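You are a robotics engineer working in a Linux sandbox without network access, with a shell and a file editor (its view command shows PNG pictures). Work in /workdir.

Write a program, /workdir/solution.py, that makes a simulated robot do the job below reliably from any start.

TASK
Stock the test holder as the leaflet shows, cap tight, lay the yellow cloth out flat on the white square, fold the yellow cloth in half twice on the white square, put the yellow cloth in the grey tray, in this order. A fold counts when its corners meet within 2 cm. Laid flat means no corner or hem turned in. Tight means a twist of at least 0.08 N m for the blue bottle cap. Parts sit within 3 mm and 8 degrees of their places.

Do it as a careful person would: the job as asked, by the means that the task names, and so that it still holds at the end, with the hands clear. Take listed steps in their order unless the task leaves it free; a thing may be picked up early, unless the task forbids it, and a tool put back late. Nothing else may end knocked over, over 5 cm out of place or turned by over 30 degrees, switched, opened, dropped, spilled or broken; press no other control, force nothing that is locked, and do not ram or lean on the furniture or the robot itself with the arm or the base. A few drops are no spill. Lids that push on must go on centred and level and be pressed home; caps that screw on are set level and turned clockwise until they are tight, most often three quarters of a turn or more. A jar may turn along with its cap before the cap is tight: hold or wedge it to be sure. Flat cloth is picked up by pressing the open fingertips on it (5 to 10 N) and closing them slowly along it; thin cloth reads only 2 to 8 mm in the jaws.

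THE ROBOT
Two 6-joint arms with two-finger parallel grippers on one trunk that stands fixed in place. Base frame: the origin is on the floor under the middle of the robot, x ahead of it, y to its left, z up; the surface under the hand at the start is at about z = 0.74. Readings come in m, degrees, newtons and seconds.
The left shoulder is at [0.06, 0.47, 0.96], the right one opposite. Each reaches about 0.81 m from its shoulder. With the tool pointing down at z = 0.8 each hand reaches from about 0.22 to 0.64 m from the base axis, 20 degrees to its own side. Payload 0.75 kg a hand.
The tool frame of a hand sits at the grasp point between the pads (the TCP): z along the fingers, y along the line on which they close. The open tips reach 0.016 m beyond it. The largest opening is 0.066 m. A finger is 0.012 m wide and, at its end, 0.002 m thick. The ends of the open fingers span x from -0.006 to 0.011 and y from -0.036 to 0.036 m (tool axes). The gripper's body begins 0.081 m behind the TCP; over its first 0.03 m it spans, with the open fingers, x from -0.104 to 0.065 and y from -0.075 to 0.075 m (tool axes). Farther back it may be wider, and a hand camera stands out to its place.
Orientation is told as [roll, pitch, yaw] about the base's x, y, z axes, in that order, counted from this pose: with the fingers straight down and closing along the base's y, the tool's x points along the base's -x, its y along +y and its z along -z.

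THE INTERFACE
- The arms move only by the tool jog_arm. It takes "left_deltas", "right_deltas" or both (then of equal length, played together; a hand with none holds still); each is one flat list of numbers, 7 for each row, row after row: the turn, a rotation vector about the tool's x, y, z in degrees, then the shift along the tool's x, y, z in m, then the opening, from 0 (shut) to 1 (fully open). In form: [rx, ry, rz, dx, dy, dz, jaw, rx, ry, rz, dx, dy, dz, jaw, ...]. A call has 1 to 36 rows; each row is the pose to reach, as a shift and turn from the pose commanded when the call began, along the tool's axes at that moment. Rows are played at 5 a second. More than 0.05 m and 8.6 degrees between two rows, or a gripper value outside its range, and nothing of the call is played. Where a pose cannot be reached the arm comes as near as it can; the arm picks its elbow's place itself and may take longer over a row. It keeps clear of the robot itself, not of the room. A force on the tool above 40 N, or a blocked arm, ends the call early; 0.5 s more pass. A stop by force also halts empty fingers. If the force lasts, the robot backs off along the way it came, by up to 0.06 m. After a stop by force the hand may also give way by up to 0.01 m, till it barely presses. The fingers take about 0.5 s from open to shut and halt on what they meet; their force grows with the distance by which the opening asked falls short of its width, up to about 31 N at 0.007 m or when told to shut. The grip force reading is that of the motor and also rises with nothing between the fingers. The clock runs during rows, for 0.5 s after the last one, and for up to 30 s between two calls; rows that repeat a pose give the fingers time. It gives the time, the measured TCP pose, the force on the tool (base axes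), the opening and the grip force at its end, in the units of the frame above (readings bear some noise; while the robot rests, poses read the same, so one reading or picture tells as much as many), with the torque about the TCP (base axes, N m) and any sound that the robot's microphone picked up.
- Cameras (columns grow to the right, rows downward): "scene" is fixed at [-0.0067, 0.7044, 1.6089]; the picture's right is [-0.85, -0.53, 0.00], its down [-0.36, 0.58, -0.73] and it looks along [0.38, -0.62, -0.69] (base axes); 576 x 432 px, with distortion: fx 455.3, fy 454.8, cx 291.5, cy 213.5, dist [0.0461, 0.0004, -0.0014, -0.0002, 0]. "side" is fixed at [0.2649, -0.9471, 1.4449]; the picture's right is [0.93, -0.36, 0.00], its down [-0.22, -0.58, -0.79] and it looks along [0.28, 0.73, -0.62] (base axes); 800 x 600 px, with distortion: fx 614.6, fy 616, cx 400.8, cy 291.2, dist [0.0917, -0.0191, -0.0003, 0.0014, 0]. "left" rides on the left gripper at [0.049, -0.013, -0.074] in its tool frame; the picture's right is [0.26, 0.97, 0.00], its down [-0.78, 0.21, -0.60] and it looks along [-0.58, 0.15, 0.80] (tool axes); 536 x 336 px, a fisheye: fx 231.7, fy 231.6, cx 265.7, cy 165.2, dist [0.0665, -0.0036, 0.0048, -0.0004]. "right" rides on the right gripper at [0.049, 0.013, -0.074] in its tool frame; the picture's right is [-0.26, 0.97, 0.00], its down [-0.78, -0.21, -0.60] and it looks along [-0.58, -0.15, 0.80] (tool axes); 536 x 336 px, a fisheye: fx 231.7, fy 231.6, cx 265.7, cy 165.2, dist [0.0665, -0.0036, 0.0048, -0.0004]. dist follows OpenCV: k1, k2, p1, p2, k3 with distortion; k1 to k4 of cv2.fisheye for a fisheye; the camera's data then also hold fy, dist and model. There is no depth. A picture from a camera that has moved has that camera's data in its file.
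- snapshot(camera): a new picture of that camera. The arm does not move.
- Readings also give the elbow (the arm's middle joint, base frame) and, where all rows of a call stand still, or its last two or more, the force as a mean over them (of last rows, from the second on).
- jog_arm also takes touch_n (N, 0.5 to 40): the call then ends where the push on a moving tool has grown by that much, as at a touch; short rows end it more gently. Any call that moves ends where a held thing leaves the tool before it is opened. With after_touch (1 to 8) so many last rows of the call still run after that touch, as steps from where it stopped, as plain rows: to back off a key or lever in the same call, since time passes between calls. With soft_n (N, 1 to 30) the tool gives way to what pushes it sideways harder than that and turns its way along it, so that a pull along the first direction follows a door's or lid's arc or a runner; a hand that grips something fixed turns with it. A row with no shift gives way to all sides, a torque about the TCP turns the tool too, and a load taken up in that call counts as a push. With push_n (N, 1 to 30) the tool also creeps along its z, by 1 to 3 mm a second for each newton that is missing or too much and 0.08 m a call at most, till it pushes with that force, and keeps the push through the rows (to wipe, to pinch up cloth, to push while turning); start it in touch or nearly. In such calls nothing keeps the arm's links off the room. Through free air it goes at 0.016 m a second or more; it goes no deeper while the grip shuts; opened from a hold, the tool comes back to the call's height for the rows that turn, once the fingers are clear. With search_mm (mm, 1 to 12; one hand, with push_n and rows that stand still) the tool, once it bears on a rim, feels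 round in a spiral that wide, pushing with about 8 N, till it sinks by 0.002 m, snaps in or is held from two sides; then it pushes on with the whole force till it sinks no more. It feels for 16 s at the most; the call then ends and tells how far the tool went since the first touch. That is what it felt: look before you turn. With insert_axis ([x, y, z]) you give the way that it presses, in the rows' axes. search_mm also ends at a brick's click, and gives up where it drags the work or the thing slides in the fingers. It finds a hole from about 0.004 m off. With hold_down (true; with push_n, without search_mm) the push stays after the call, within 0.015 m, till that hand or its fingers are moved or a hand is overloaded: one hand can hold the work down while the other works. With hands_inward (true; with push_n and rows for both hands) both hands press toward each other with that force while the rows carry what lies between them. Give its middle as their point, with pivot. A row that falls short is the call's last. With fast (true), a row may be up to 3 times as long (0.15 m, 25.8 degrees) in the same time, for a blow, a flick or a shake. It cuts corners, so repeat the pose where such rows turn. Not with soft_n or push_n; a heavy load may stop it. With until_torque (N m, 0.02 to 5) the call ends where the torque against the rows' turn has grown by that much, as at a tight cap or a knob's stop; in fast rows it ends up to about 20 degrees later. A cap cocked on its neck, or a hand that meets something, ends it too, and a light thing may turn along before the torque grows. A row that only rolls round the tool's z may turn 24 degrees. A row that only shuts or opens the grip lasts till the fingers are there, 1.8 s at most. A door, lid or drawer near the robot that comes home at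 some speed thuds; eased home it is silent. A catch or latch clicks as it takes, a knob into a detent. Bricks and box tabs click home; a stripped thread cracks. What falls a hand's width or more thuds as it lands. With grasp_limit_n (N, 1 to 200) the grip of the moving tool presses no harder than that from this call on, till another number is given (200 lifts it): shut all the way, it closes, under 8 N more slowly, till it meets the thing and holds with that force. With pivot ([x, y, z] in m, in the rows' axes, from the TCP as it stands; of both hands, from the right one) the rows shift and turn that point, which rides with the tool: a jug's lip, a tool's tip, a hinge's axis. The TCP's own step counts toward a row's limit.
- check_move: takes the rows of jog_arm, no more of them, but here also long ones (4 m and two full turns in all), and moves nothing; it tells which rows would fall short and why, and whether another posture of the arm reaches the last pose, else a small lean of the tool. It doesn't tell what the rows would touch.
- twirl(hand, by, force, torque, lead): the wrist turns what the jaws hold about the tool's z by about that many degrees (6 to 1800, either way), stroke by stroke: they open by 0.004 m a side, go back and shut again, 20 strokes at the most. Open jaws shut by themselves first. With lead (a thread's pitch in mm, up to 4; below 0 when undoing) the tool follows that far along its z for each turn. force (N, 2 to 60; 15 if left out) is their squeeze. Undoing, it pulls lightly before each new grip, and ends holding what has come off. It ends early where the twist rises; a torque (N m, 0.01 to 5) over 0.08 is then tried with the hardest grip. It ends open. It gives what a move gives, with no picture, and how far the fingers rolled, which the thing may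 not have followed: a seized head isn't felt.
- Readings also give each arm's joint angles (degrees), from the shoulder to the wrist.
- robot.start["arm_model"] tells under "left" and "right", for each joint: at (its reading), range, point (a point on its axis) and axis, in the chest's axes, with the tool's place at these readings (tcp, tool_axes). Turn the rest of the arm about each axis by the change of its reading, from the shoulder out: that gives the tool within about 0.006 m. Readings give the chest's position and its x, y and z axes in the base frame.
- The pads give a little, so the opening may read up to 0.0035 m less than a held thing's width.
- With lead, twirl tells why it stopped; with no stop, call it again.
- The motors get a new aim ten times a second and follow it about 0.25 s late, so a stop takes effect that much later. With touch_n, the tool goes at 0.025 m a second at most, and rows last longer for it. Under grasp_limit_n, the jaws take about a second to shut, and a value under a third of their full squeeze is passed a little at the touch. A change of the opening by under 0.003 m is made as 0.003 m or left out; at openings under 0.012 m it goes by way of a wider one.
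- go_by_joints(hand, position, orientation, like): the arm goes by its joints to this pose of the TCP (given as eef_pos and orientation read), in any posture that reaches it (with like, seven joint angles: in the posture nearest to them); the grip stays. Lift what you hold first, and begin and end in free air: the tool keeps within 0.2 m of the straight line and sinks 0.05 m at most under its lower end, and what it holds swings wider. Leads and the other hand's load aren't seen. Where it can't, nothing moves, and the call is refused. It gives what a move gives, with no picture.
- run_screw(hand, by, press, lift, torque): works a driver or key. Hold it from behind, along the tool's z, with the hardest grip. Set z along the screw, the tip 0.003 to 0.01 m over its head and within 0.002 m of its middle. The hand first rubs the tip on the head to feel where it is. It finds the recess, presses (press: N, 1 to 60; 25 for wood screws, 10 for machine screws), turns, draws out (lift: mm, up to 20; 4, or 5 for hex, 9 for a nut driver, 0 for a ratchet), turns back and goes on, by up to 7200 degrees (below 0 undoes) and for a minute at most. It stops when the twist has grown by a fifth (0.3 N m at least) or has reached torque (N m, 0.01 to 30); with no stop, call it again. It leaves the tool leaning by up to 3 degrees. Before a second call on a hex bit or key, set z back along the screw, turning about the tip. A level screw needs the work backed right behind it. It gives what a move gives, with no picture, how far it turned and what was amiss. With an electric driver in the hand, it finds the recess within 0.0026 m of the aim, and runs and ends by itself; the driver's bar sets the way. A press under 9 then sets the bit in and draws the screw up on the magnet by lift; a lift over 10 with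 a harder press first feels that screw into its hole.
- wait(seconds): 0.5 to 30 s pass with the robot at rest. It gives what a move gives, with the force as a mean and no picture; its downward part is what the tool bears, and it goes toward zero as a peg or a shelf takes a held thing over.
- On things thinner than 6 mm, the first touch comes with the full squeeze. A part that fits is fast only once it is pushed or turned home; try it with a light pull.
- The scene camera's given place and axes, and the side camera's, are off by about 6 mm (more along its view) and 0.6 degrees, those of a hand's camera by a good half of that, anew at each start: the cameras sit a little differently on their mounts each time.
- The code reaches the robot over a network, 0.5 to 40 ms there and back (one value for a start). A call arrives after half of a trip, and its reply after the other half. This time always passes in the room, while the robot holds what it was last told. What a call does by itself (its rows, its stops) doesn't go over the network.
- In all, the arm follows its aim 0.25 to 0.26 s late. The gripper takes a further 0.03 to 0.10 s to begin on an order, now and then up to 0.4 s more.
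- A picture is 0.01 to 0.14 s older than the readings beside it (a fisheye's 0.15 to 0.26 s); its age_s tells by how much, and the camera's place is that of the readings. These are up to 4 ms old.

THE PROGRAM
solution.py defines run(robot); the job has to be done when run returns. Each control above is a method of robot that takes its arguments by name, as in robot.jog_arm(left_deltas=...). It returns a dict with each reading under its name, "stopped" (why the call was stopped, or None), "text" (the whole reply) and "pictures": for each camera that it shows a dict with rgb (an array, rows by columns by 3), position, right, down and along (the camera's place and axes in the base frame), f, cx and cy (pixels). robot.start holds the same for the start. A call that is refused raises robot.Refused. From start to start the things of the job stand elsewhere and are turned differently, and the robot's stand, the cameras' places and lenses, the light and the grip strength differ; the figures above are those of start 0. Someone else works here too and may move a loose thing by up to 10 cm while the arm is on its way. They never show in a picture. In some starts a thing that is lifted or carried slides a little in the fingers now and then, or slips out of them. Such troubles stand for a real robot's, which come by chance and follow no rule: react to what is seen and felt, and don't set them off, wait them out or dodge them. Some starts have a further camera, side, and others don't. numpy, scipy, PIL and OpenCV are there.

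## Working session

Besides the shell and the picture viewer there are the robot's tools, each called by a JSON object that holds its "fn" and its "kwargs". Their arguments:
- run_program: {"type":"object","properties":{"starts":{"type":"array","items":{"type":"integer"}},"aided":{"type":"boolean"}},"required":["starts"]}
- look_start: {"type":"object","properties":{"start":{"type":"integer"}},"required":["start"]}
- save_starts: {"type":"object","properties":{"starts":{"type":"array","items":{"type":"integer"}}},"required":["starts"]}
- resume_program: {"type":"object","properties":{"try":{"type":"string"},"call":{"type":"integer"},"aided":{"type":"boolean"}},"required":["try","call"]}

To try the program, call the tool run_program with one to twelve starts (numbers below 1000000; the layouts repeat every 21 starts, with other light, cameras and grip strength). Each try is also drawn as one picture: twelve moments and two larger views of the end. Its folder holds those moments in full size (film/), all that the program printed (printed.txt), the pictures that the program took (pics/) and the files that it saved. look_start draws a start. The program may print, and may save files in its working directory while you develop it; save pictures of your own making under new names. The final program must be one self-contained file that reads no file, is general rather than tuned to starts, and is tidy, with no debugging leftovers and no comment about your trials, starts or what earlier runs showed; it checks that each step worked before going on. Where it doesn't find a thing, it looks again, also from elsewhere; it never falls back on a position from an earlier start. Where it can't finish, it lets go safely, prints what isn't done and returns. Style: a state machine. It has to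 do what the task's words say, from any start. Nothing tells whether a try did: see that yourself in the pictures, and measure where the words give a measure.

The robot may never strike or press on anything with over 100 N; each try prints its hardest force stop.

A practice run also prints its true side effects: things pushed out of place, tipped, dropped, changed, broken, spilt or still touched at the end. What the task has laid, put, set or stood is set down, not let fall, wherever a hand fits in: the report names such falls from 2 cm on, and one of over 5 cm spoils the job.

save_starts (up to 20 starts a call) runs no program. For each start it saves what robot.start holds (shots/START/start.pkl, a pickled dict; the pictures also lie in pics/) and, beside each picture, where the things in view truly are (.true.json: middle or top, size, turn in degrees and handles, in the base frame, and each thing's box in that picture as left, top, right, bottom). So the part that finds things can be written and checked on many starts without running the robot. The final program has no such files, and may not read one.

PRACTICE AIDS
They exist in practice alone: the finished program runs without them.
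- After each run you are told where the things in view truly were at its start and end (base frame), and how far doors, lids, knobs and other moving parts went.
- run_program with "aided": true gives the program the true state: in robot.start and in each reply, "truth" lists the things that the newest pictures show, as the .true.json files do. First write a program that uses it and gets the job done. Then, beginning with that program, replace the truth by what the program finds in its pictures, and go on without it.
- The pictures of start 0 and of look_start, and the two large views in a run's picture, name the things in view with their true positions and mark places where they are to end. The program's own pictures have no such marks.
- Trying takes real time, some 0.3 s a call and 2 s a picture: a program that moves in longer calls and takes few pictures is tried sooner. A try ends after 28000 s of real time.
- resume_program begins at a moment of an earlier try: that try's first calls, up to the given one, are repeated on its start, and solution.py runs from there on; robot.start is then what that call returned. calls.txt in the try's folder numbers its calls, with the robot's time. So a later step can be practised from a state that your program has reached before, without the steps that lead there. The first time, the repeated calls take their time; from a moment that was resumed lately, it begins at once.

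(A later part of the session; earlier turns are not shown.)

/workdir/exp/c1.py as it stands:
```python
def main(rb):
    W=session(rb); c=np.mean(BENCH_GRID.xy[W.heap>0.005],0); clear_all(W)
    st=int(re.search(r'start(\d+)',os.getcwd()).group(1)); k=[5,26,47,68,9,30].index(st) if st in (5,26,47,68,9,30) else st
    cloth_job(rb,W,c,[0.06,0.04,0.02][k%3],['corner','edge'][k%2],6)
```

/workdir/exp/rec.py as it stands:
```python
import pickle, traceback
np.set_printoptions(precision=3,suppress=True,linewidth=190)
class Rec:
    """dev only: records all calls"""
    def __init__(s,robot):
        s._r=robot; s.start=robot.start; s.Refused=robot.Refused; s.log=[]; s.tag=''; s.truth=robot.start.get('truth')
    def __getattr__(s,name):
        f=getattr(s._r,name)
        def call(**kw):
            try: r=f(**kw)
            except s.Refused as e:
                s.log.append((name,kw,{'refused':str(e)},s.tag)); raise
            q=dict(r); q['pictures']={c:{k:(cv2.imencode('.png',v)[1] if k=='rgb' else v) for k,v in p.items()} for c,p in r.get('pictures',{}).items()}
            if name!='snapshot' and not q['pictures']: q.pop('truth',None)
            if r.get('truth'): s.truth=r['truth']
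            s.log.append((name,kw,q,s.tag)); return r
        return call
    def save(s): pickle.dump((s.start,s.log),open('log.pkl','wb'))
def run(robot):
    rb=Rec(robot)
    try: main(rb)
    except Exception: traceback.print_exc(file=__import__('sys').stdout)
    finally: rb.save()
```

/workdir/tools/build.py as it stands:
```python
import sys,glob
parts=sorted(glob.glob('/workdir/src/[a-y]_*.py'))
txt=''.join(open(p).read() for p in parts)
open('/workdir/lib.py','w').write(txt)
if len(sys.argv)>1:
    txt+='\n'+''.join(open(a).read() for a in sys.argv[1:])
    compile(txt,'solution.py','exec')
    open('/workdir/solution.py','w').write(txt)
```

```bash
cd /workdir && python3 tools/build.py exp/rec.py exp/ses.py exp/cl0.py exp/c1.py && time python3 tools/mock.py 30 "shots('025_start9')[:3]+[rect([.435,.09],.25,.25),rect([.375,.09],.125,.25),rect([.375,.03],.125,.125),rect([.36,-.44],.125,.125)]" 2>&1 | cut -c1-200 | tail -40
```

```text
    true (0.31, 0.798, [[374, -148, 741], [335, -240, 748], [380, -318, 746], [501, -217, 741]])
   no lay 2.9 [ 0.386 -0.314] [ 0.347 -0.163] [0.437 0.04 ]
   no lay 3.1 [ 0.386 -0.314] [ 0.514 -0.229] [0.437 0.04 ]
   no lay 3.2 [ 0.347 -0.163] [ 0.514 -0.229] [0.437 0.04 ]
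   no lay 5.8 [ 0.347 -0.163] [ 0.434 -0.306] [0.437 0.04 ]
   no lay 6.2 [ 0.346 -0.252] [ 0.514 -0.229] [0.437 0.04 ]
   Tow 0.6 [('r', array([ 0.372, -0.18 ]), 64)] turn -45 way [0.078 0.997]
     took 0.046 [[-8, -6, -1]] [[-8, -6, -1]] [('r', 0.002)]
37 40.6 area 0.5 True [ 0.403 -0.081] -29 [115. 162. 151.] [226. 193. 163.] gaps [ 47.   6. 110.   5.] 
    true (0.31, 0.798, [[374, -148, 741], [335, -240, 748], [380, -318, 746], [501, -217, 741]])
   no lay 3.4 [ 0.306 -0.086] [ 0.438 -0.222] [0.437 0.04 ]
   hem cost 3.2
   Lay 3.1 [('l', array([ 0.464, -0.104]), -69), ('r', array([ 0.414, -0.198]), -114)] turn 28 way [1. 0.]
     took 0.046 [[-8, 9, -2], [-9, -6, -1]] [[-8, 9, -2], [-10, -6, -1]] [('l', 0.002), ('r', 0.002)]
     stretch 0.107 0.325 0.002 0.002
77 96.8 area 0.61 True [0.415 0.021] -4 [186. 172. 146.] [194. 217. 241.] gaps [38. 11. 11.  5.] 
    true (0.31, 0.798, [[374, -148, 741], [335, -240, 748], [380, -318, 746], [501, -217, 741]])
   hem cost 1.6
   Lay 1.1 [('l', array([0.354, 0.118]), -86), ('r', array([ 0.374, -0.082]), -86)] turn -6 way [-1.  0.]
     took 0.046 [[-7, 7, -1], [-8, -8, -1]] [[-7, 7, -1], [-8, -8, -1]] [('l', 0.002), ('r', 0.002)]
     stretch 0.202 0.322 0.002 0.002
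110 144.5 area 0.97 True [0.433 0.089] 0 [249. 249. 249.] [243. 245. 245.] gaps [2. 0. 0. 0.] 
    true (0.31, 0.798, [[374, -148, 741], [335, -240, 748], [380, -318, 746], [501, -217, 741]])
   Fold 0.5 [('l', array([0.433, 0.198]), -90), ('r', array([ 0.433, -0.019]), 90)] turn 0 way [-1.  0.]
     took 0.046 [[-8, 5, -1], [-7, -8, -1]] [[-8, 5, -1], [-7, -8, -1]] [('l', 0.002), ('r', 0.002)]
    hang 118 (0.31, 0.798, [[374, -148, 741], [335, -240, 748], [380, -318, 746], [501, -217, 741]])
133 173.5 area 0.47 True [0.374 0.09 ] 0 [124. 124. 124.] [244. 244. 244.] gaps [0. 0. 0. 0.] 
    true (0.31, 0.798, [[374, -148, 741], [335, -240, 748], [380, -318, 746], [501, -217, 741]])
   Fold 0.4 [('l', array([0.332, 0.09 ]), 0)] turn 0 way [ 0. -1.]
     took 0.046 [[-6, 8, -1]] [[-6, 8, -1]] [('l', 0.002)]
    hang 141 (0.31, 0.798, [[374, -148, 741], [335, -240, 748], [380, -318, 746], [501, -217, 741]])
156 205.5 area 0.24 True [0.374 0.03 ] 0 [124. 124. 124.] [123. 123. 123.] gaps [0. 0. 0. 0.] 
    true (0.31, 0.798, [[374, -148, 741], [335, -240, 748], [380, -318, 746], [501, -217, 741]])
   Stow 0.5 [('r', array([ 0.374, -0.018]), 90)] turn 7 way 
     took 0.046 [[-6, -9, -1]] [[-7, -9, -1]] [('r', 0.002)]
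    hang 164 (0.31, 0.798, [[374, -148, 741], [335, -240, 748], [380, -318, 746], [501, -217, 741]])
175 208.0 area 0.25 True [ 0.36  -0.442] 0 [127. 127. 125.] [127. 127. 127.] gaps [0. 2. 2. 0.] 
    true (0.31, 0.798, [[374, -148, 741], [335, -240, 748], [380, -318, 746], [501, -217, 741]])

min gap 0.00443081326782481
real	0m19.728s
user	0m19.453s
sys	0m0.451s
```

{"fn": "run_program", "kwargs": {"starts": [5,26,47,68,9,30], "aided": true}}

```text
start 5: the program ran to its end; ended at 502 s after 274 calls; force stops 0; side effects: none; picture: runs/027_start5/film.png
truly, at the start (base frame, m): cleaner bottle middle [0.637, -0.376, 0.776], turned -72.0 degrees; black loupe middle [0.616, -0.499, 0.755], turned 135.0 degrees; orange brush middle [0.564, -0.127, 0.745], turned -179.0 degrees; green test cell middle [0.54, -0.357, 0.765], turned 7.0 degrees; green test cell middle [0.657, -0.323, 0.765], turned 22.0 degrees; green test cell middle [0.514, -0.209, 0.765], turned 102.0 degrees; blue bottle cap middle [0.66, -0.197, 0.747], turned -155.0 degrees; yellow cloth middle [0.39, -0.141, 0.76], its own corners [[0.358, -0.048, 0.741], [0.304, -0.153, 0.748], [0.351, -0.224, 0.741], [0.462, -0.125, 0.741]], 32% lying open; white square top [0.435, 0.09, 0.74], turned -90.0 degrees; grey tray top [0.355, -0.458, 0.743], turned -93.0 degrees; grey tray middle [0.355, -0.458, 0.751], turned -93.0 degrees; green safe speaker middle [0.347, -0.586, 0.756], turned -90.0 degrees; silver power switch middle [0.305, -0.586, 0.757], turned -90.0 degrees
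truly, at the end (base frame, m): cleaner bottle middle [0.637, -0.376, 0.776], turned -72.0 degrees; black loupe middle [0.616, -0.499, 0.755], turned 135.0 degrees; orange brush middle [0.562, -0.128, 0.745], turned 1.0 degrees; green test cell middle [0.54, -0.357, 0.765], turned 7.0 degrees; green test cell middle [0.657, -0.323, 0.765], turned 22.0 degrees; green test cell middle [0.514, -0.209, 0.765], turned 102.0 degrees; blue bottle cap middle [0.66, -0.197, 0.747], turned -155.0 degrees; yellow cloth middle [0.336, -0.464, 0.756], its own corners [[0.428, -0.477, 0.745], [0.326, -0.374, 0.745], [0.321, -0.396, 0.745], [0.384, -0.434, 0.749]], 25% lying open; white square top [0.435, 0.09, 0.74], turned -90.0 degrees; grey tray top [0.356, -0.458, 0.743], turned -93.0 degrees; silver power switch middle [0.305, -0.658, 0.757], turned -90.0 degrees; silver power switch middle [0.305, -0.622, 0.757], turned -90.0 degrees; silver power switch middle [0.305, -0.694, 0.757], turned -90.0 degrees; silver power switch middle [0.305, -0.586, 0.757], turned -90.0 degrees; green safe speaker middle [0.347, -0.658, 0.756], turned -90.0 degrees; green safe speaker middle [0.347, -0.622, 0.756], turned -90.0 degrees

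start 26: the program ran to its end; ended at 466 s after 271 calls; force stops 0; side effects: none; picture: runs/027_start26/film.png
truly, at the start (base frame, m): cleaner bottle middle [0.637, -0.376, 0.776], turned -72.0 degrees; black loupe middle [0.616, -0.499, 0.755], turned 135.0 degrees; orange brush middle [0.564, -0.127, 0.745], turned -179.0 degrees; green test cell middle [0.54, -0.357, 0.765], turned 7.0 degrees; green test cell middle [0.657, -0.323, 0.765], turned 22.0 degrees; green test cell middle [0.514, -0.209, 0.765], turned 102.0 degrees; blue bottle cap middle [0.66, -0.197, 0.747], turned -155.0 degrees; yellow cloth middle [0.39, -0.141, 0.76], its own corners [[0.358, -0.048, 0.741], [0.304, -0.153, 0.748], [0.351, -0.224, 0.741], [0.462, -0.125, 0.741]], 32% lying open; white square top [0.435, 0.09, 0.74], turned -90.0 degrees; grey tray top [0.355, -0.458, 0.743], turned -93.0 degrees; grey tray middle [0.355, -0.458, 0.751], turned -93.0 degrees; silver power switch middle [0.305, -0.586, 0.757], turned -90.0 degrees; green safe speaker middle [0.347, -0.586, 0.756], turned -90.0 degrees; silver power switch middle [0.305, -0.622, 0.757], turned -90.0 degrees; green safe speaker middle [0.347, -0.622, 0.756], turned -90.0 degrees; white parts board middle [0.325, -0.64, 0.747], turned -90.0 degrees
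truly, at the end (base frame, m): cleaner bottle middle [0.637, -0.376, 0.776], turned -72.0 degrees; black loupe middle [0.616, -0.499, 0.755], turned 135.0 degrees; orange brush middle [0.564, -0.127, 0.745], turned -179.0 degrees; green test cell middle [0.54, -0.357, 0.765], turned 7.0 degrees; green test cell middle [0.657, -0.323, 0.765], turned 22.0 degrees; green test cell middle [0.514, -0.209, 0.765], turned 102.0 degrees; blue bottle cap middle [0.66, -0.197, 0.747], turned -155.0 degrees; yellow cloth middle [0.34, -0.443, 0.76], its own corners [[0.362, -0.366, 0.82], [0.339, -0.352, 0.749], [0.395, -0.44, 0.745], [0.39, -0.491, 0.745]], 25% lying open; white square top [0.435, 0.09, 0.74], turned -90.0 degrees; grey tray top [0.355, -0.458, 0.743], turned -93.0 degrees; silver power switch middle [0.305, -0.658, 0.757], turned -90.0 degrees; silver power switch middle [0.305, -0.622, 0.757], turned -90.0 degrees; silver power switch middle [0.305, -0.694, 0.757], turned -90.0 degrees; silver power switch middle [0.305, -0.586, 0.757], turned -90.0 degrees; green safe speaker middle [0.347, -0.658, 0.756], turned -90.0 degrees; green safe speaker middle [0.347, -0.622, 0.756], turned -90.0 degrees

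start 47: the program ran to its end; ended at 390 s after 233 calls; force stops 0; side effects: none; picture: runs/027_start47/film.png
truly, at the start (base frame, m): cleaner bottle middle [0.637, -0.376, 0.776], turned -72.0 degrees; black loupe middle [0.616, -0.499, 0.755], turned 135.0 degrees; orange brush middle [0.564, -0.127, 0.745], turned -179.0 degrees; green test cell middle [0.54, -0.357, 0.765], turned 7.0 degrees; green test cell middle [0.657, -0.323, 0.765], turned 22.0 degrees; green test cell middle [0.514, -0.209, 0.765], turned 102.0 degrees; blue bottle cap middle [0.66, -0.197, 0.747], turned -155.0 degrees; yellow cloth middle [0.39, -0.141, 0.76], its own corners [[0.358, -0.048, 0.741], [0.304, -0.153, 0.748], [0.351, -0.224, 0.741], [0.462, -0.125, 0.741]], 32% lying open; white square top [0.435, 0.09, 0.74], turned -90.0 degrees; grey tray top [0.355, -0.458, 0.743], turned -93.0 degrees; grey tray middle [0.355, -0.458, 0.751], turned -93.0 degrees; green safe speaker middle [0.347, -0.586, 0.756], turned -90.0 degrees; silver power switch middle [0.305, -0.586, 0.757], turned -90.0 degrees; green safe speaker middle [0.347, -0.622, 0.756], turned -90.0 degrees; silver power switch middle [0.305, -0.622, 0.757], turned -90.0 degrees; white parts board middle [0.325, -0.64, 0.747], turned -90.0 degrees
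truly, at the end (base frame, m): cleaner bottle middle [0.637, -0.376, 0.776], turned -72.0 degrees; black loupe middle [0.616, -0.499, 0.755], turned 135.0 degrees; orange brush middle [0.564, -0.127, 0.745], turned -179.0 degrees; green test cell middle [0.54, -0.357, 0.765], turned 7.0 degrees; green test cell middle [0.657, -0.323, 0.765], turned 22.0 degrees; green test cell middle [0.514, -0.209, 0.765], turned 102.0 degrees; blue bottle cap middle [0.66, -0.197, 0.747], turned -155.0 degrees; yellow cloth middle [0.352, -0.463, 0.752], its own corners [[0.348, -0.414, 0.754], [0.387, -0.406, 0.758], [0.41, -0.382, 0.745], [0.438, -0.471, 0.768]], 29% lying open; white square top [0.435, 0.09, 0.74], turned -90.0 degrees; grey tray top [0.356, -0.458, 0.743], turned -93.0 degrees; silver power switch middle [0.305, -0.658, 0.757], turned -90.0 degrees; silver power switch middle [0.305, -0.622, 0.757], turned -90.0 degrees; silver power switch middle [0.305, -0.694, 0.757], turned -90.0 degrees; silver power switch middle [0.305, -0.586, 0.757], turned -90.0 degrees; green safe speaker middle [0.347, -0.658, 0.756], turned -90.0 degrees; green safe speaker middle [0.347, -0.622, 0.756], turned -90.0 degrees

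start 68: the program ran to its end; ended at 379 s after 231 calls; force stops 0; side effects: none; picture: runs/027_start68/film.png
truly, at the start (base frame, m): cleaner bottle middle [0.637, -0.376, 0.776], turned -72.0 degrees; black loupe middle [0.616, -0.499, 0.755], turned 135.0 degrees; orange brush middle [0.564, -0.127, 0.745], turned -179.0 degrees; green test cell middle [0.54, -0.357, 0.765], turned 7.0 degrees; green test cell middle [0.657, -0.323, 0.765], turned 22.0 degrees; green test cell middle [0.514, -0.209, 0.765], turned 102.0 degrees; blue bottle cap middle [0.66, -0.197, 0.747], turned -155.0 degrees; yellow cloth middle [0.39, -0.141, 0.76], its own corners [[0.358, -0.048, 0.741], [0.304, -0.153, 0.748], [0.351, -0.224, 0.741], [0.462, -0.125, 0.741]], 32% lying open; white square top [0.435, 0.09, 0.74], turned -90.0 degrees; grey tray top [0.355, -0.458, 0.743], turned -93.0 degrees; grey tray middle [0.355, -0.458, 0.751], turned -93.0 degrees; green safe speaker middle [0.347, -0.586, 0.756], turned -90.0 degrees; silver power switch middle [0.305, -0.586, 0.757], turned -90.0 degrees; green safe speaker middle [0.347, -0.622, 0.756], turned -90.0 degrees; silver power switch middle [0.305, -0.622, 0.757], turned -90.0 degrees; white parts board middle [0.325, -0.64, 0.747], turned -90.0 degrees
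truly, at the end (base frame, m): cleaner bottle middle [0.637, -0.376, 0.776], turned -72.0 degrees; black loupe middle [0.616, -0.499, 0.755], turned 135.0 degrees; orange brush middle [0.564, -0.127, 0.745], turned -179.0 degrees; green test cell middle [0.54, -0.357, 0.765], turned 7.0 degrees; green test cell middle [0.657, -0.323, 0.765], turned 22.0 degrees; green test cell middle [0.514, -0.209, 0.765], turned 102.0 degrees; blue bottle cap middle [0.66, -0.197, 0.747], turned -155.0 degrees; yellow cloth middle [0.344, -0.46, 0.754], its own corners [[0.391, -0.402, 0.745], [0.277, -0.376, 0.76], [0.279, -0.37, 0.745], [0.407, -0.467, 0.748]], 27% lying open; white square top [0.435, 0.09, 0.74], turned -90.0 degrees; grey tray top [0.355, -0.458, 0.743], turned -93.0 degrees; silver power switch middle [0.305, -0.658, 0.757], turned -90.0 degrees; silver power switch middle [0.305, -0.622, 0.757], turned -90.0 degrees; silver power switch middle [0.305, -0.694, 0.757], turned -90.0 degrees; silver power switch middle [0.305, -0.586, 0.757], turned -90.0 degrees; green safe speaker middle [0.347, -0.658, 0.756], turned -90.0 degrees; green safe speaker middle [0.347, -0.622, 0.756], turned -90.0 degrees

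start 9: the program ran to its end; ended at 348 s after 202 calls; force stops 0; side effects: none; picture: runs/027_start9/film.png
truly, at the start (base frame, m): cleaner bottle middle [0.559, -0.221, 0.776], turned 163.0 degrees; black loupe middle [0.621, 0.003, 0.755], turned -69.0 degrees; orange brush middle [0.639, -0.094, 0.745], turned 164.0 degrees; green test cell middle [0.58, -0.318, 0.765], turned 53.0 degrees; green test cell middle [0.538, -0.13, 0.765], turned 150.0 degrees; green test cell middle [0.666, -0.165, 0.765], turned -96.0 degrees; blue bottle cap middle [0.671, -0.452, 0.747], turned -171.0 degrees; yellow cloth middle [0.414, -0.223, 0.757], its own corners [[0.374, -0.148, 0.741], [0.335, -0.24, 0.748], [0.38, -0.318, 0.746], [0.501, -0.217, 0.741]], 31% lying open; white square top [0.435, 0.09, 0.74], turned -90.0 degrees; grey tray top [0.357, -0.426, 0.743], turned -83.0 degrees; folded blue t-shirt middle [0.454, 0.736, 0.769], turned -89.0 degrees; folded blue t-shirt middle [0.459, 0.742, 0.75], turned -91.0 degrees; grey tray middle [0.357, -0.426, 0.751], turned -83.0 degrees; blue t-shirt middle [0.505, 0.417, 0.757], its own corners (two of the hem, then the upper outer ends) [[0.35, 0.239, 0.767], [0.602, 0.361, 0.796], [0.644, 0.41, 0.799], [0.304, 0.541, 0.744]], the middle of its top edge [0.587, 0.537, 0.757], 30% lying open; silver power switch middle [0.305, -0.586, 0.757], turned -90.0 degrees; green safe speaker middle [0.347, -0.586, 0.756], turned -90.0 degrees
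truly, at the end (base frame, m): cleaner bottle middle [0.559, -0.221, 0.776], turned 163.0 degrees; black loupe middle [0.621, 0.003, 0.755], turned -69.0 degrees; orange brush middle [0.639, -0.094, 0.745], turned 164.0 degrees; green test cell middle [0.58, -0.318, 0.765], turned 53.0 degrees; green test cell middle [0.538, -0.13, 0.765], turned 150.0 degrees; green test cell middle [0.666, -0.165, 0.765], turned -96.0 degrees; blue bottle cap middle [0.671, -0.452, 0.747], turned -171.0 degrees; yellow cloth middle [0.341, -0.432, 0.755], its own corners [[0.378, -0.342, 0.745], [0.367, -0.398, 0.745], [0.429, -0.427, 0.751], [0.41, -0.421, 0.752]], 27% lying open; white square top [0.435, 0.09, 0.74], turned -90.0 degrees; grey tray top [0.357, -0.426, 0.743], turned -83.0 degrees; silver power switch middle [0.305, -0.622, 0.757], turned -90.0 degrees; silver power switch middle [0.305, -0.658, 0.757], turned -90.0 degrees; silver power switch middle [0.305, -0.586, 0.757], turned -90.0 degrees; green safe speaker middle [0.347, -0.622, 0.756], turned -90.0 degrees; silver power switch middle [0.305, -0.694, 0.757], turned -90.0 degrees; green safe speaker middle [0.347, -0.658, 0.756], turned -90.0 degrees

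start 30: the program ran to its end; ended at 472 s after 272 calls; force stops 0; side effects: none; picture: runs/027_start30/film.png
truly, at the start (base frame, m): cleaner bottle middle [0.559, -0.221, 0.776], turned 163.0 degrees; black loupe middle [0.621, 0.003, 0.755], turned -69.0 degrees; orange brush middle [0.639, -0.094, 0.745], turned 164.0 degrees; green test cell middle [0.58, -0.318, 0.765], turned 53.0 degrees; green test cell middle [0.538, -0.13, 0.765], turned 150.0 degrees; green test cell middle [0.666, -0.165, 0.765], turned -96.0 degrees; blue bottle cap middle [0.671, -0.452, 0.747], turned -171.0 degrees; yellow cloth middle [0.414, -0.223, 0.757], its own corners [[0.374, -0.148, 0.741], [0.335, -0.24, 0.748], [0.38, -0.318, 0.746], [0.501, -0.217, 0.741]], 31% lying open; white square top [0.435, 0.09, 0.74], turned -90.0 degrees; grey tray top [0.357, -0.426, 0.743], turned -83.0 degrees; folded blue t-shirt middle [0.454, 0.736, 0.769], turned -89.0 degrees; blue t-shirt middle [0.505, 0.417, 0.757], its own corners (two of the hem, then the upper outer ends) [[0.35, 0.239, 0.767], [0.602, 0.361, 0.796], [0.644, 0.41, 0.799], [0.304, 0.541, 0.744]], the middle of its top edge [0.587, 0.537, 0.757], 30% lying open; grey tray middle [0.357, -0.426, 0.751], turned -83.0 degrees; yellow box middle [0.7, 0.645, 0.752], turned -86.0 degrees; green safe speaker middle [0.347, -0.586, 0.756], turned -90.0 degrees; silver power switch middle [0.305, -0.586, 0.757], turned -90.0 degrees
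truly, at the end (base frame, m): cleaner bottle middle [0.559, -0.221, 0.776], turned 163.0 degrees; black loupe middle [0.621, 0.003, 0.755], turned -68.0 degrees; orange brush middle [0.639, -0.094, 0.745], turned 164.0 degrees; green test cell middle [0.58, -0.318, 0.765], turned 53.0 degrees; green test cell middle [0.538, -0.13, 0.765], turned 150.0 degrees; green test cell middle [0.666, -0.165, 0.765], turned -96.0 degrees; blue bottle cap middle [0.671, -0.452, 0.747], turned -171.0 degrees; yellow cloth middle [0.339, -0.43, 0.757], its own corners [[0.351, -0.412, 0.748], [0.338, -0.337, 0.765], [0.339, -0.344, 0.758], [0.374, -0.395, 0.745]], 24% lying open; white square top [0.435, 0.09, 0.74], turned -90.0 degrees; grey tray top [0.357, -0.426, 0.743], turned -83.0 degrees; silver power switch middle [0.305, -0.622, 0.757], turned -90.0 degrees; silver power switch middle [0.305, -0.658, 0.757], turned -90.0 degrees; silver power switch middle [0.305, -0.586, 0.757], turned -90.0 degrees; green safe speaker middle [0.347, -0.622, 0.756], turned -90.0 degrees; silver power switch middle [0.305, -0.694, 0.757], turned -90.0 degrees; green safe speaker middle [0.347, -0.658, 0.756], turned -90.0 degrees
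```

```bash
cd /workdir && for s in 5 26 47; do echo == $s; grep -v "no lay" runs/027_start$s/out.txt | tail -n +2 | sed 's/array//g' | cut -c1-170; done; cat tools/sh.py tools/ws.py
```

```text
== 5
aim [0.438 0.09 ] home [0.438 0.04 ] 0.06 corner
13 10.4 area 0.32 True [ 0.394 -0.153] -35 [170. 176. 160.] [113.  90. 125.] gaps [58. 36. 32. 13.] 
    true (0.32, 0.804, [[358, -48, 741], [304, -153, 748], [351, -224, 741], [462, -125, 741]])
   Tow 0.5 [('l', ([ 0.35, -0.07]), -10)] turn -15 way [0.427 0.904]
     took 0.046 [[0, -1, 4]] [[3, 2, 4]] [('l', 0.0029)]
39 52.7 area 0.37 True [0.43  0.027] 5 [ 75. 139. 124.] [ 65. 194. 222.] gaps [86. 14. 33. 26.] 
    true (0.36, 0.777, [[457, 141, 741], [341, 38, 750], [350, -75, 741], [481, -41, 742]])
   hem cost 3.2
   Lay 2.2 [('l', ([0.454, 0.14 ]), 56), ('r', ([0.378, 0.026]), -102)] turn 34 way [-1.  0.]
     took 0.046 [[0, 2, 2], [0, -1, 0]] [[1, 1, 1], [1, -1, 0]] [('l', 0.0034), ('r', 0.0022)]
     stretch 0.142 0.158 0.0034 0.0022
73 115.5 area 0.75 True [0.449 0.026] -2 [218. 228. 247.] [207. 194. 223.] gaps [16.  2. 26. 34.] 
    true (0.73, 0.779, [[356, 103, 743], [311, -50, 741], [562, -80, 741], [516, 139, 741]])
   hem cost 2.8
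   Lay 0.9 [('l', ([0.522, 0.13 ]), -87), ('r', ([ 0.532, -0.066]), -87)] turn -3 way [1. 0.]
     took 0.046 [[1, 1, 1], [2, 1, 1]] [[3, 0, 1], [0, 1, 1]] [('l', 0.0), ('r', 0.002)]
     took 0.057999999999999996 [[0, 1, 1]] [[-3, -4, 1]] [('l', 0.002)]
     stretch 0.197 0.216 0.002 0.002
112 189.7 area 0.85 True [0.417 0.042] 0 [227. 227. 255.] [213. 233. 237.] gaps [ 6.  6. 28. 38.] 
    true (0.82, 0.774, [[327, 117, 741], [290, -63, 747], [546, -66, 741], [518, 160, 756]])
   hem cost 2.0
   Lay 2.7 [('l', ([ 0.302, -0.034]), 0), ('r', ([ 0.528, -0.036]), 22)] turn -89 way [-1.  0.]
     took 0.046 [[-1, -1, 3], [-1, -1, 1]] [[0, -1, 3], [1, -5, 1]] [('l', 0.0018), ('r', 0.0021)]
     stretch 0.224 0.236 0.0018 0.0021
147 257.2 area 0.83 True [0.465 0.08 ] 0 [208. 219. 245.] [245. 231. 219.] gaps [40.  4. 29. 21.] 
    true (0.8, 0.771, [[577, 178, 741], [364, 197, 745], [324, -42, 741], [560, -21, 757]])
   hem cost 3.6
   Lay 0.8 [('l', ([0.396, 0.186]), -99), ('r', ([ 0.36, -0.03]), 81)] turn 9 way [-1.  0.]
     took 0.046 [[-1, 0, 1], [-1, -2, 0]] [[-3, -1, 2], [3, -2, 0]] [('l', 0.0025), ('r', 0.0021)]
     stretch 0.22 0.231 0.0025 0.0021
178 318.3 area 0.85 True [0.449 0.053] 10 [190. 212. 249.] [232. 251. 243.] gaps [69. 10. 12. 20.] 
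    true (0.82, 0.766, [[526, 181, 741], [358, 145, 740], [322, -82, 741], [569, -36, 741]])
   hem cost 2.9
   Lay 1.6 [('l', ([0.506, 0.172]), 99), ('r', ([ 0.544, -0.022]), 77)] turn -11 way [1. 0.]
     took 0.046 [[0, 0, 2], [0, 1, 1]] [[-8, -4, 1], [0, 0, 1]] [('l', 0.0024), ('r', 0.0021)]
     stretch 0.196 0.199 0.0024 0.0022
208 377.3 area 0.88 True [0.413 0.024] 6 [225. 232. 207.] [244. 250. 224.] gaps [19.  4. 42.  7.] 
    true (0.82, 0.775, [[502, 133, 743], [300, 132, 747], [311, -114, 741], [505, -76, 741]])
   Fold 0.6 [('l', ([0.413, 0.135]), -84), ('r', ([ 0.412, -0.091]), 96)] turn -6 way [-1.  0.]
     took 0.046 [[-1, 0, 2], [0, -2, 0]] [[-3, -1, 2], [1, -2, 0]] [('l', 0.0022), ('r', 0.0021)]
    hang 216 (0.14, 0.888, [[499, 214, 767], [515, 209, 781], [497, -43, 794], [472, -15, 741]])
231 417.0 area 0.6 True [0.401 0.089] -6 [143. 144. 110.] [261. 273. 247.] gaps [12. 36. 16. 10.] 
    true (0.57, 0.758, [[479, 215, 741], [444, 202, 741], [398, -50, 741], [468, -18, 749]])
   Fold 0.4 [('l', ([0.392, 0.087]), -6)] turn 6 way [ 0. -1.]
     took 0.046 [[-1, 0, 3]] [[0, -2, 2]] [('l', 0.0015)]
    hang 239 (0.18, 0.886, [[439, 185, 751], [409, 184, 741], [344, 57, 741], [435, 173, 749]])
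254 453.3 area 0.29 True [0.402 0.059] 15 [123. 144. 125.] [123. 143. 117.] gaps [31. 29. 15. 62.] 
    true (0.3, 0.789, [[468, 106, 741], [345, 151, 754], [340, 59, 741], [466, 112, 742]])
   Stow 0.6 [('r', ([0.378, 0.021]), 60)] turn -18 way 
     took 0.046 [[0, -2, 0]] [[0, -2, 1]] [('r', 0.0025)]
    hang 262 (0.16, 1.03, [[493, -330, 900], [455, -304, 926], [433, -350, 884], [426, -429, 835]])
274 457.9 area 0.27 True [ 0.348 -0.461] -41 [182. 165.  83.] [ 89. 121. 108.] gaps [55. 40. 10. 15.] 
    true (0.25, 0.796, [[428, -477, 745], [326, -374, 745], [321, -396, 745], [384, -434, 749]])
== 26
aim [0.438 0.089] home [0.438 0.039] 0.04 edge
13 10.5 area 0.31 True [ 0.395 -0.152] -35 [172. 175. 159.] [109.  82. 127.] gaps [59. 36. 31. 14.] 
    true (0.32, 0.804, [[358, -48, 741], [304, -153, 748], [351, -224, 741], [462, -125, 741]])
   Tow 0.6 [('l', ([ 0.35 , -0.072]), -13)] turn -13 way [0.424 0.905]
     took 0.046 [[1, -1, 5]] [[5, 3, 4]] [('l', 0.0028)]
37 50.0 area 0.38 True [0.436 0.03 ] 7 [ 98. 158. 152.] [ 51. 171. 217.] gaps [91. 30. 17. 20.] 
    true (0.38, 0.775, [[462, 148, 741], [339, 24, 741], [354, -38, 741], [480, -37, 748]])
   hem cost 3.1
   Lay 2.5 [('l', ([0.458, 0.134]), 57), ('r', ([0.378, 0.018]), -101)] turn 35 way [-1.  0.]
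     took 0.046 [[0, -1, 3], [-2, -1, 1]] [[-2, 0, 3], [0, 0, 1]] [('l', 0.0019), ('r', 0.0019)]
     stretch 0.142 0.17 0.0019 0.0019
73 120.5 area 0.77 True [0.437 0.032] -1 [223. 223. 222.] [225. 212. 219.] gaps [16.  5. 23. 18.] 
    true (0.74, 0.772, [[360, 156, 746], [326, -65, 741], [545, -80, 741], [530, 110, 748]])
   hem cost 1.8
   Lay 0.7 [('l', ([0.516, 0.128]), 89), ('r', ([ 0.516, -0.068]), 89)] turn 0 way [1. 0.]
     took 0.046 [[0, 0, 2], [1, 0, 1]] [[1, 0, 2], [1, 0, 1]] [('l', 0.0019), ('r', 0.0)]
     took 0.057999999999999996 [[1, -2, 1]] [[3, 1, 1]] [('r', 0.0022)]
     stretch 0.195 0.21 0.0019 0.0022
110 191.3 area 0.82 True [0.404 0.101] 0 [201. 225. 225.] [237. 235. 213.] gaps [ 4. 12. 35. 20.] 
    true (0.77, 0.766, [[326, 214, 741], [291, -14, 741], [516, -2, 741], [497, 164, 749]])
   hem cost 2.2
   Lay 0.6 [('l', ([0.344, 0.212]), -95), ('r', ([ 0.324, -0.004]), 85)] turn 5 way [-1.  0.]
     took 0.046 [[-1, 1, 2], [0, -2, 1]] [[-1, 0, 2], [2, -2, 1]] [('l', 0.0022), ('r', 0.0019)]
     stretch 0.219 0.247 0.0019 0.0019
141 242.5 area 0.88 True [0.45  0.037] 4 [204. 222. 252.] [256. 254. 236.] gaps [45.  4.  9. 25.] 
    true (0.86, 0.761, [[363, 154, 754], [320, -88, 741], [574, -66, 741], [543, 145, 741]])
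   hem cost 1.5
   Lay 1.3 [('l', ([0.52 , 0.148]), 96), ('r', ([ 0.544, -0.06 ]), 96)] turn -7 way [1. 0.]
     took 0.046 [[-1, -1, 2], [1, -1, 1]] [[0, -2, 2], [2, 0, 1]] [('l', 0.0019), ('r', 0.0019)]
     stretch 0.209 0.217 0.0019 0.0015
176 299.6 area 0.88 True [0.427 0.109] -6 [221. 220. 249.] [241. 250. 236.] gaps [ 3. 15. 33. 17.] 
    true (0.85, 0.769, [[335, 248, 741], [296, 0, 741], [552, -7, 741], [539, 207, 741]])
   hem cost 1.3
   Lay 1.0 [('l', ([0.366, 0.226]), -99), ('r', ([0.332, 0.008]), 81)] turn 9 way [-1.  0.]
     took 0.046 [[-1, 0, 2], [-1, -1, 1]] [[-1, -1, 2], [4, -3, 1]] [('l', 0.0019), ('r', 0.0019)]
     stretch 0.221 0.231 0.0019 0.0022
206 350.7 area 1.03 True [0.445 0.096] 1 [261. 258. 257.] [261. 255. 240.] gaps [ 3.  7.  9. 13.] 
    true (1.0, 0.755, [[310, 224, 743], [319, -34, 741], [576, -25, 741], [557, 218, 741]])
   Fold 0.6 [('l', ([0.443, 0.21 ]), -89), ('r', ([ 0.449, -0.017]), 91)] turn -1 way [-1.  0.]
     took 0.046 [[-1, 0, 1], [0, -1, 1]] [[0, 0, 1], [0, 0, 1]] [('l', 0.0022), ('r', 0.0022)]
    hang 214 (0.12, 0.887, [[507, 217, 760], [507, -38, 760], [508, -38, 765], [504, 203, 772]])
229 389.5 area 0.53 True [0.389 0.09 ] 0 [135. 131. 129.] [261. 253. 259.] gaps [6. 6. 4. 4.] 
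    true (0.51, 0.758, [[447, 221, 741], [451, -38, 741], [451, -35, 741], [436, 208, 748]])
   Fold 0.4 [('l', ([0.365, 0.089]), 0)] turn 0 way [ 0. -1.]
     took 0.046 [[-1, 0, 3]] [[0, -1, 3]] [('l', 0.0015)]
    hang 237 (0.16, 0.887, [[408, 168, 741], [375, 61, 741], [420, 156, 749], [409, 155, 758]])
252 429.6 area 0.27 True [0.386 0.052] 20 [111. 118. 114.] [135. 154. 169.] gaps [32. 23. 16. 28.] 
    true (0.28, 0.78, [[383, 147, 746], [375, 61, 740], [422, 116, 745], [423, 110, 749]])
   Stow 0.7 [('r', ([ 0.406, -0.004]), 110)] turn -23 way 
     took 0.046 [[0, -1, 1]] [[1, -1, 1]] [('r', 0.0015)]
    hang 260 (0.15, 0.962, [[403, -312, 745], [358, -370, 741], [397, -423, 820], [397, -366, 884]])
271 434.1 area 0.35 True [ 0.35  -0.412] 1 [85. 93. 70.] [183. 226. 236.] gaps [63. 25. 33.  9.] 
    true (0.25, 0.82, [[362, -366, 820], [339, -352, 749], [395, -440, 745], [390, -491, 745]])
== 47
aim [0.439 0.088] home [0.439 0.038] 0.02 corner
13 10.2 area 0.31 True [ 0.396 -0.153] -35 [172. 174. 159.] [108.  88. 127.] gaps [58. 35. 32. 14.] 
    true (0.32, 0.804, [[358, -48, 741], [304, -153, 748], [351, -224, 741], [462, -125, 741]])
   Tow 0.6 [('l', ([ 0.35 , -0.072]), -10)] turn -14 way [0.429 0.903]
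     took 0.046 [[0, -1, 5]] [[3, 3, 5]] [('l', 0.0027)]
37 55.8 area 0.38 True [0.426 0.031] 1 [ 83. 147. 149.] [ 56. 189. 229.] gaps [89. 28. 26. 15.] 
    true (0.38, 0.773, [[451, 131, 741], [333, 33, 741], [339, -34, 741], [469, -46, 742]])
   hem cost 3.7
   Lay 1.1 [('l', ([0.454, 0.126]), -82), ('r', ([ 0.462, -0.044]), -82)] turn -3 way [1. 0.]
     took 0.046 [[-3, 0, 3], [1, 0, 2]] [[0, -1, 3], [2, -1, 1]] [('l', 0.0027), ('r', 0.0023)]
     stretch 0.171 0.19 0.0027 0.0023
67 114.2 area 0.68 True [0.434 0.041] -6 [180. 188. 196.] [248. 231. 233.] gaps [ 5. 34. 11. 25.] 
    true (0.66, 0.768, [[508, 130, 746], [372, 177, 741], [326, -75, 741], [497, -39, 753]])
   hem cost 1.2
   Lay 0.8 [('l', ([0.402, 0.156]), -101), ('r', ([ 0.36 , -0.062]), 79)] turn 11 way [-1.  0.]
     took 0.046 [[-2, 1, 3], [-1, 0, 1]] [[1, -1, 3], [1, 0, 1]] [('l', 0.0019), ('r', 0.0019)]
     stretch 0.221 0.234 0.0019 0.0019
98 164.0 area 0.96 True [0.45  0.044] 1 [255. 239. 229.] [254. 252. 245.] gaps [ 6. 17. 11. 19.] 
    true (0.92, 0.756, [[565, 148, 741], [314, 164, 741], [338, -88, 741], [564, -77, 741]])
   hem cost 2.0
   Lay 1.0 [('l', ([0.54 , 0.146]), 88), ('r', ([ 0.534, -0.07 ]), 88)] turn 2 way [1. 0.]
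     took 0.046 [[0, -1, 3], [0, 1, 1]] [[4, 0, 3], [0, 2, 1]] [('l', 0.0019), ('r', 0.0023)]
     stretch 0.215 0.228 0.0019 0.0023
130 221.4 area 0.87 True [0.408 0.089] -1 [217. 217. 233.] [257. 249. 243.] gaps [ 2. 13.  5. 17.] 
    true (0.83, 0.773, [[522, 214, 741], [309, 224, 741], [292, -33, 741], [525, -23, 741]])
   hem cost 0.6
   Lay 0.8 [('l', ([0.342, 0.208]), -94), ('r', ([ 0.324, -0.024]), 86)] turn 4 way [-1.  0.]
     took 0.046 [[-2, 1, 3], [1, -1, 1]] [[0, -1, 3], [1, -1, 1]] [('l', 0.0019), ('r', 0.0023)]
     stretch 0.233 0.242 0.0019 0.0019
164 276.9 area 1.05 True [0.449 0.095] 2 [261. 258. 258.] [258. 254. 256.] gaps [ 7.  3. 14.  9.] 
    true (1.0, 0.75, [[568, 225, 745], [313, 220, 741], [322, -38, 741], [576, -26, 741]])
   Fold 0.6 [('l', ([0.446, 0.208]), -88), ('r', ([ 0.451, -0.019]), 92)] turn -2 way [-1.  0.]
     took 0.046 [[-2, 0, 3], [0, -1, 1]] [[-2, -1, 3], [0, -1, 1]] [('l', 0.0023), ('r', 0.0023)]
    hang 172 (0.11, 0.887, [[509, 216, 766], [508, 217, 759], [504, -39, 760], [503, -36, 768]])
187 315.9 area 0.53 True [0.388 0.09 ] 0 [128. 128. 128.] [259. 259. 261.] gaps [4. 6. 8. 3.] 
    true (0.51, 0.748, [[442, 219, 742], [448, 221, 741], [448, -38, 741], [447, -34, 742]])
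   Fold 0.4 [('l', ([0.344, 0.09 ]), 0)] turn 0 way [ 0. -1.]
     took 0.046 [[0, -1, 4]] [[0, -2, 4]] [('l', 0.0015)]
    hang 196 (0.17, 0.881, [[350, 197, 742], [396, 144, 741], [387, 78, 741], [403, 129, 743]])
212 353.4 area 0.24 True [0.368 0.06 ] 36 [104. 129. 134.] [131. 131. 133.] gaps [28. 16. 22. 23.] 
    true (0.26, 0.783, [[351, 122, 753], [365, 148, 742], [386, 78, 741], [414, 109, 762]])
   Stow 0.8 [('r', ([0.354, 0.028]), 81)] turn -39 way 
     took 0.046 [[-1, 2, 2]] [[-1, 2, 3]] [('r', 0.0023)]
    hang 220 (0.15, 0.963, [[484, -335, 912], [442, -364, 822], [407, -403, 765], [460, -408, 796]])
233 357.3 area 0.31 True [ 0.367 -0.454] -10 [110. 155. 139.] [153. 149.  77.] gaps [22. 29. 55. 21.] 
    true (0.29, 0.775, [[348, -414, 754], [387, -406, 758], [410, -382, 745], [438, -471, 768]])
"""montage of the top views saved by see(): sh.py cols size run..."""
import sys; sys.path.insert(0,'/workdir/tools')
from dev import *
def draw(s,size,half=0.2):
    c=s['centre']; k=size/2/half; g=CLOTH_GRID
    f=lambda X:np.stack([size/2-(np.asarray(X)[...,1]-c[1])*k,size/2-(np.asarray(X)[...,0]-c[0])*k],-1)
    u,v=np.meshgrid(np.arange(size),np.arange(size)); X=np.stack([c[0]-(v-size/2)/k,c[1]-(u-size/2)/k],-1)
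    im=np.ascontiguousarray(sample(s['im'],(X-g.low)/g.cell)[...,::-1])
    cv2.polylines(im,[(f(s['border'])*8).astype(np.int32)],True,(0,0,120),1,cv2.LINE_AA,3)
    if s['true']:
        for p,col in zip(s['true']['own_corners'],[(0,0,255),(255,0,0),(255,0,255),(255,255,255)]): dots(im,f(p),col,3)
    for spot,h in s['marks']:
        d=toward(h+90)[:2]*0.015; cv2.line(im,tuple(f(spot+d).astype(int).tolist()),tuple(f(spot-d).astype(int).tolist()),(0,0,0),2)
    return im
if __name__=='__main__':
    cols,size=int(sys.argv[1]),int(sys.argv[2]); ims=[];L=[]
    for run in sys.argv[3:]:
        run,_,sl=run.partition(':')
        S=pickle.load(open(f'/workdir/runs/{run}/shots.pkl','rb')); S=eval(f'S[{sl or ":"}]')
        for s in S: ims.append(draw(s,size)); L.append(f"{run[9:]} #{s['call']} {s['area']:.2f} {s['true']['lies_open'] if s['true'] else ''}")
        while len(ims)%cols and len(sys.argv)>4: ims.append(np.zeros((size,size,3),np.uint8)); L.append('')
    mont(ims,cols,'/workdir/view/a.png',labels=L)
"""montage of tagged snapshots: ws.py run cols"""
import sys; sys.path.insert(0,'/workdir/tools')
from dev import *
s,log=load(sys.argv[1]); ims=[];L=[]; c=np.array(eval(sys.argv[3])) if len(sys.argv)>3 else np.array([0.43,0.03,0.78])
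for k,(n,kw,r,tag) in enumerate(log):
    if n=='snapshot' and tag not in ('cloth','survey'):
        p=r['pictures'][kw['camera']]; im=p['rgb'][...,::-1]
        if kw['camera'] in HANDS: im=cv2.resize(im[:270,88:448],(320,240),interpolation=cv2.INTER_AREA)
        else:
            X=(c-p['position'])@np.stack([p['right'],p['down'],p['along']],1); u,v=Lens(p).pixels(X); h=0.2/X[2]*p['f']; z=160/h
            im=cv2.warpAffine(im,np.array([[z,0,160-z*u],[0,z,120-z*v]]),(320,240),flags=cv2.INTER_CUBIC)
        ims.append(np.ascontiguousarray(im)); L.append(f'{k+1} {tag}')
mont(ims,int(sys.argv[2]),'/workdir/view/b.png',labels=L)
```

```bash
cd /workdir && python3 tools/sh.py 10 190 027_start5 027_start26 027_start47 027_start68 027_start9 027_start30
```

```text
(no output)
```

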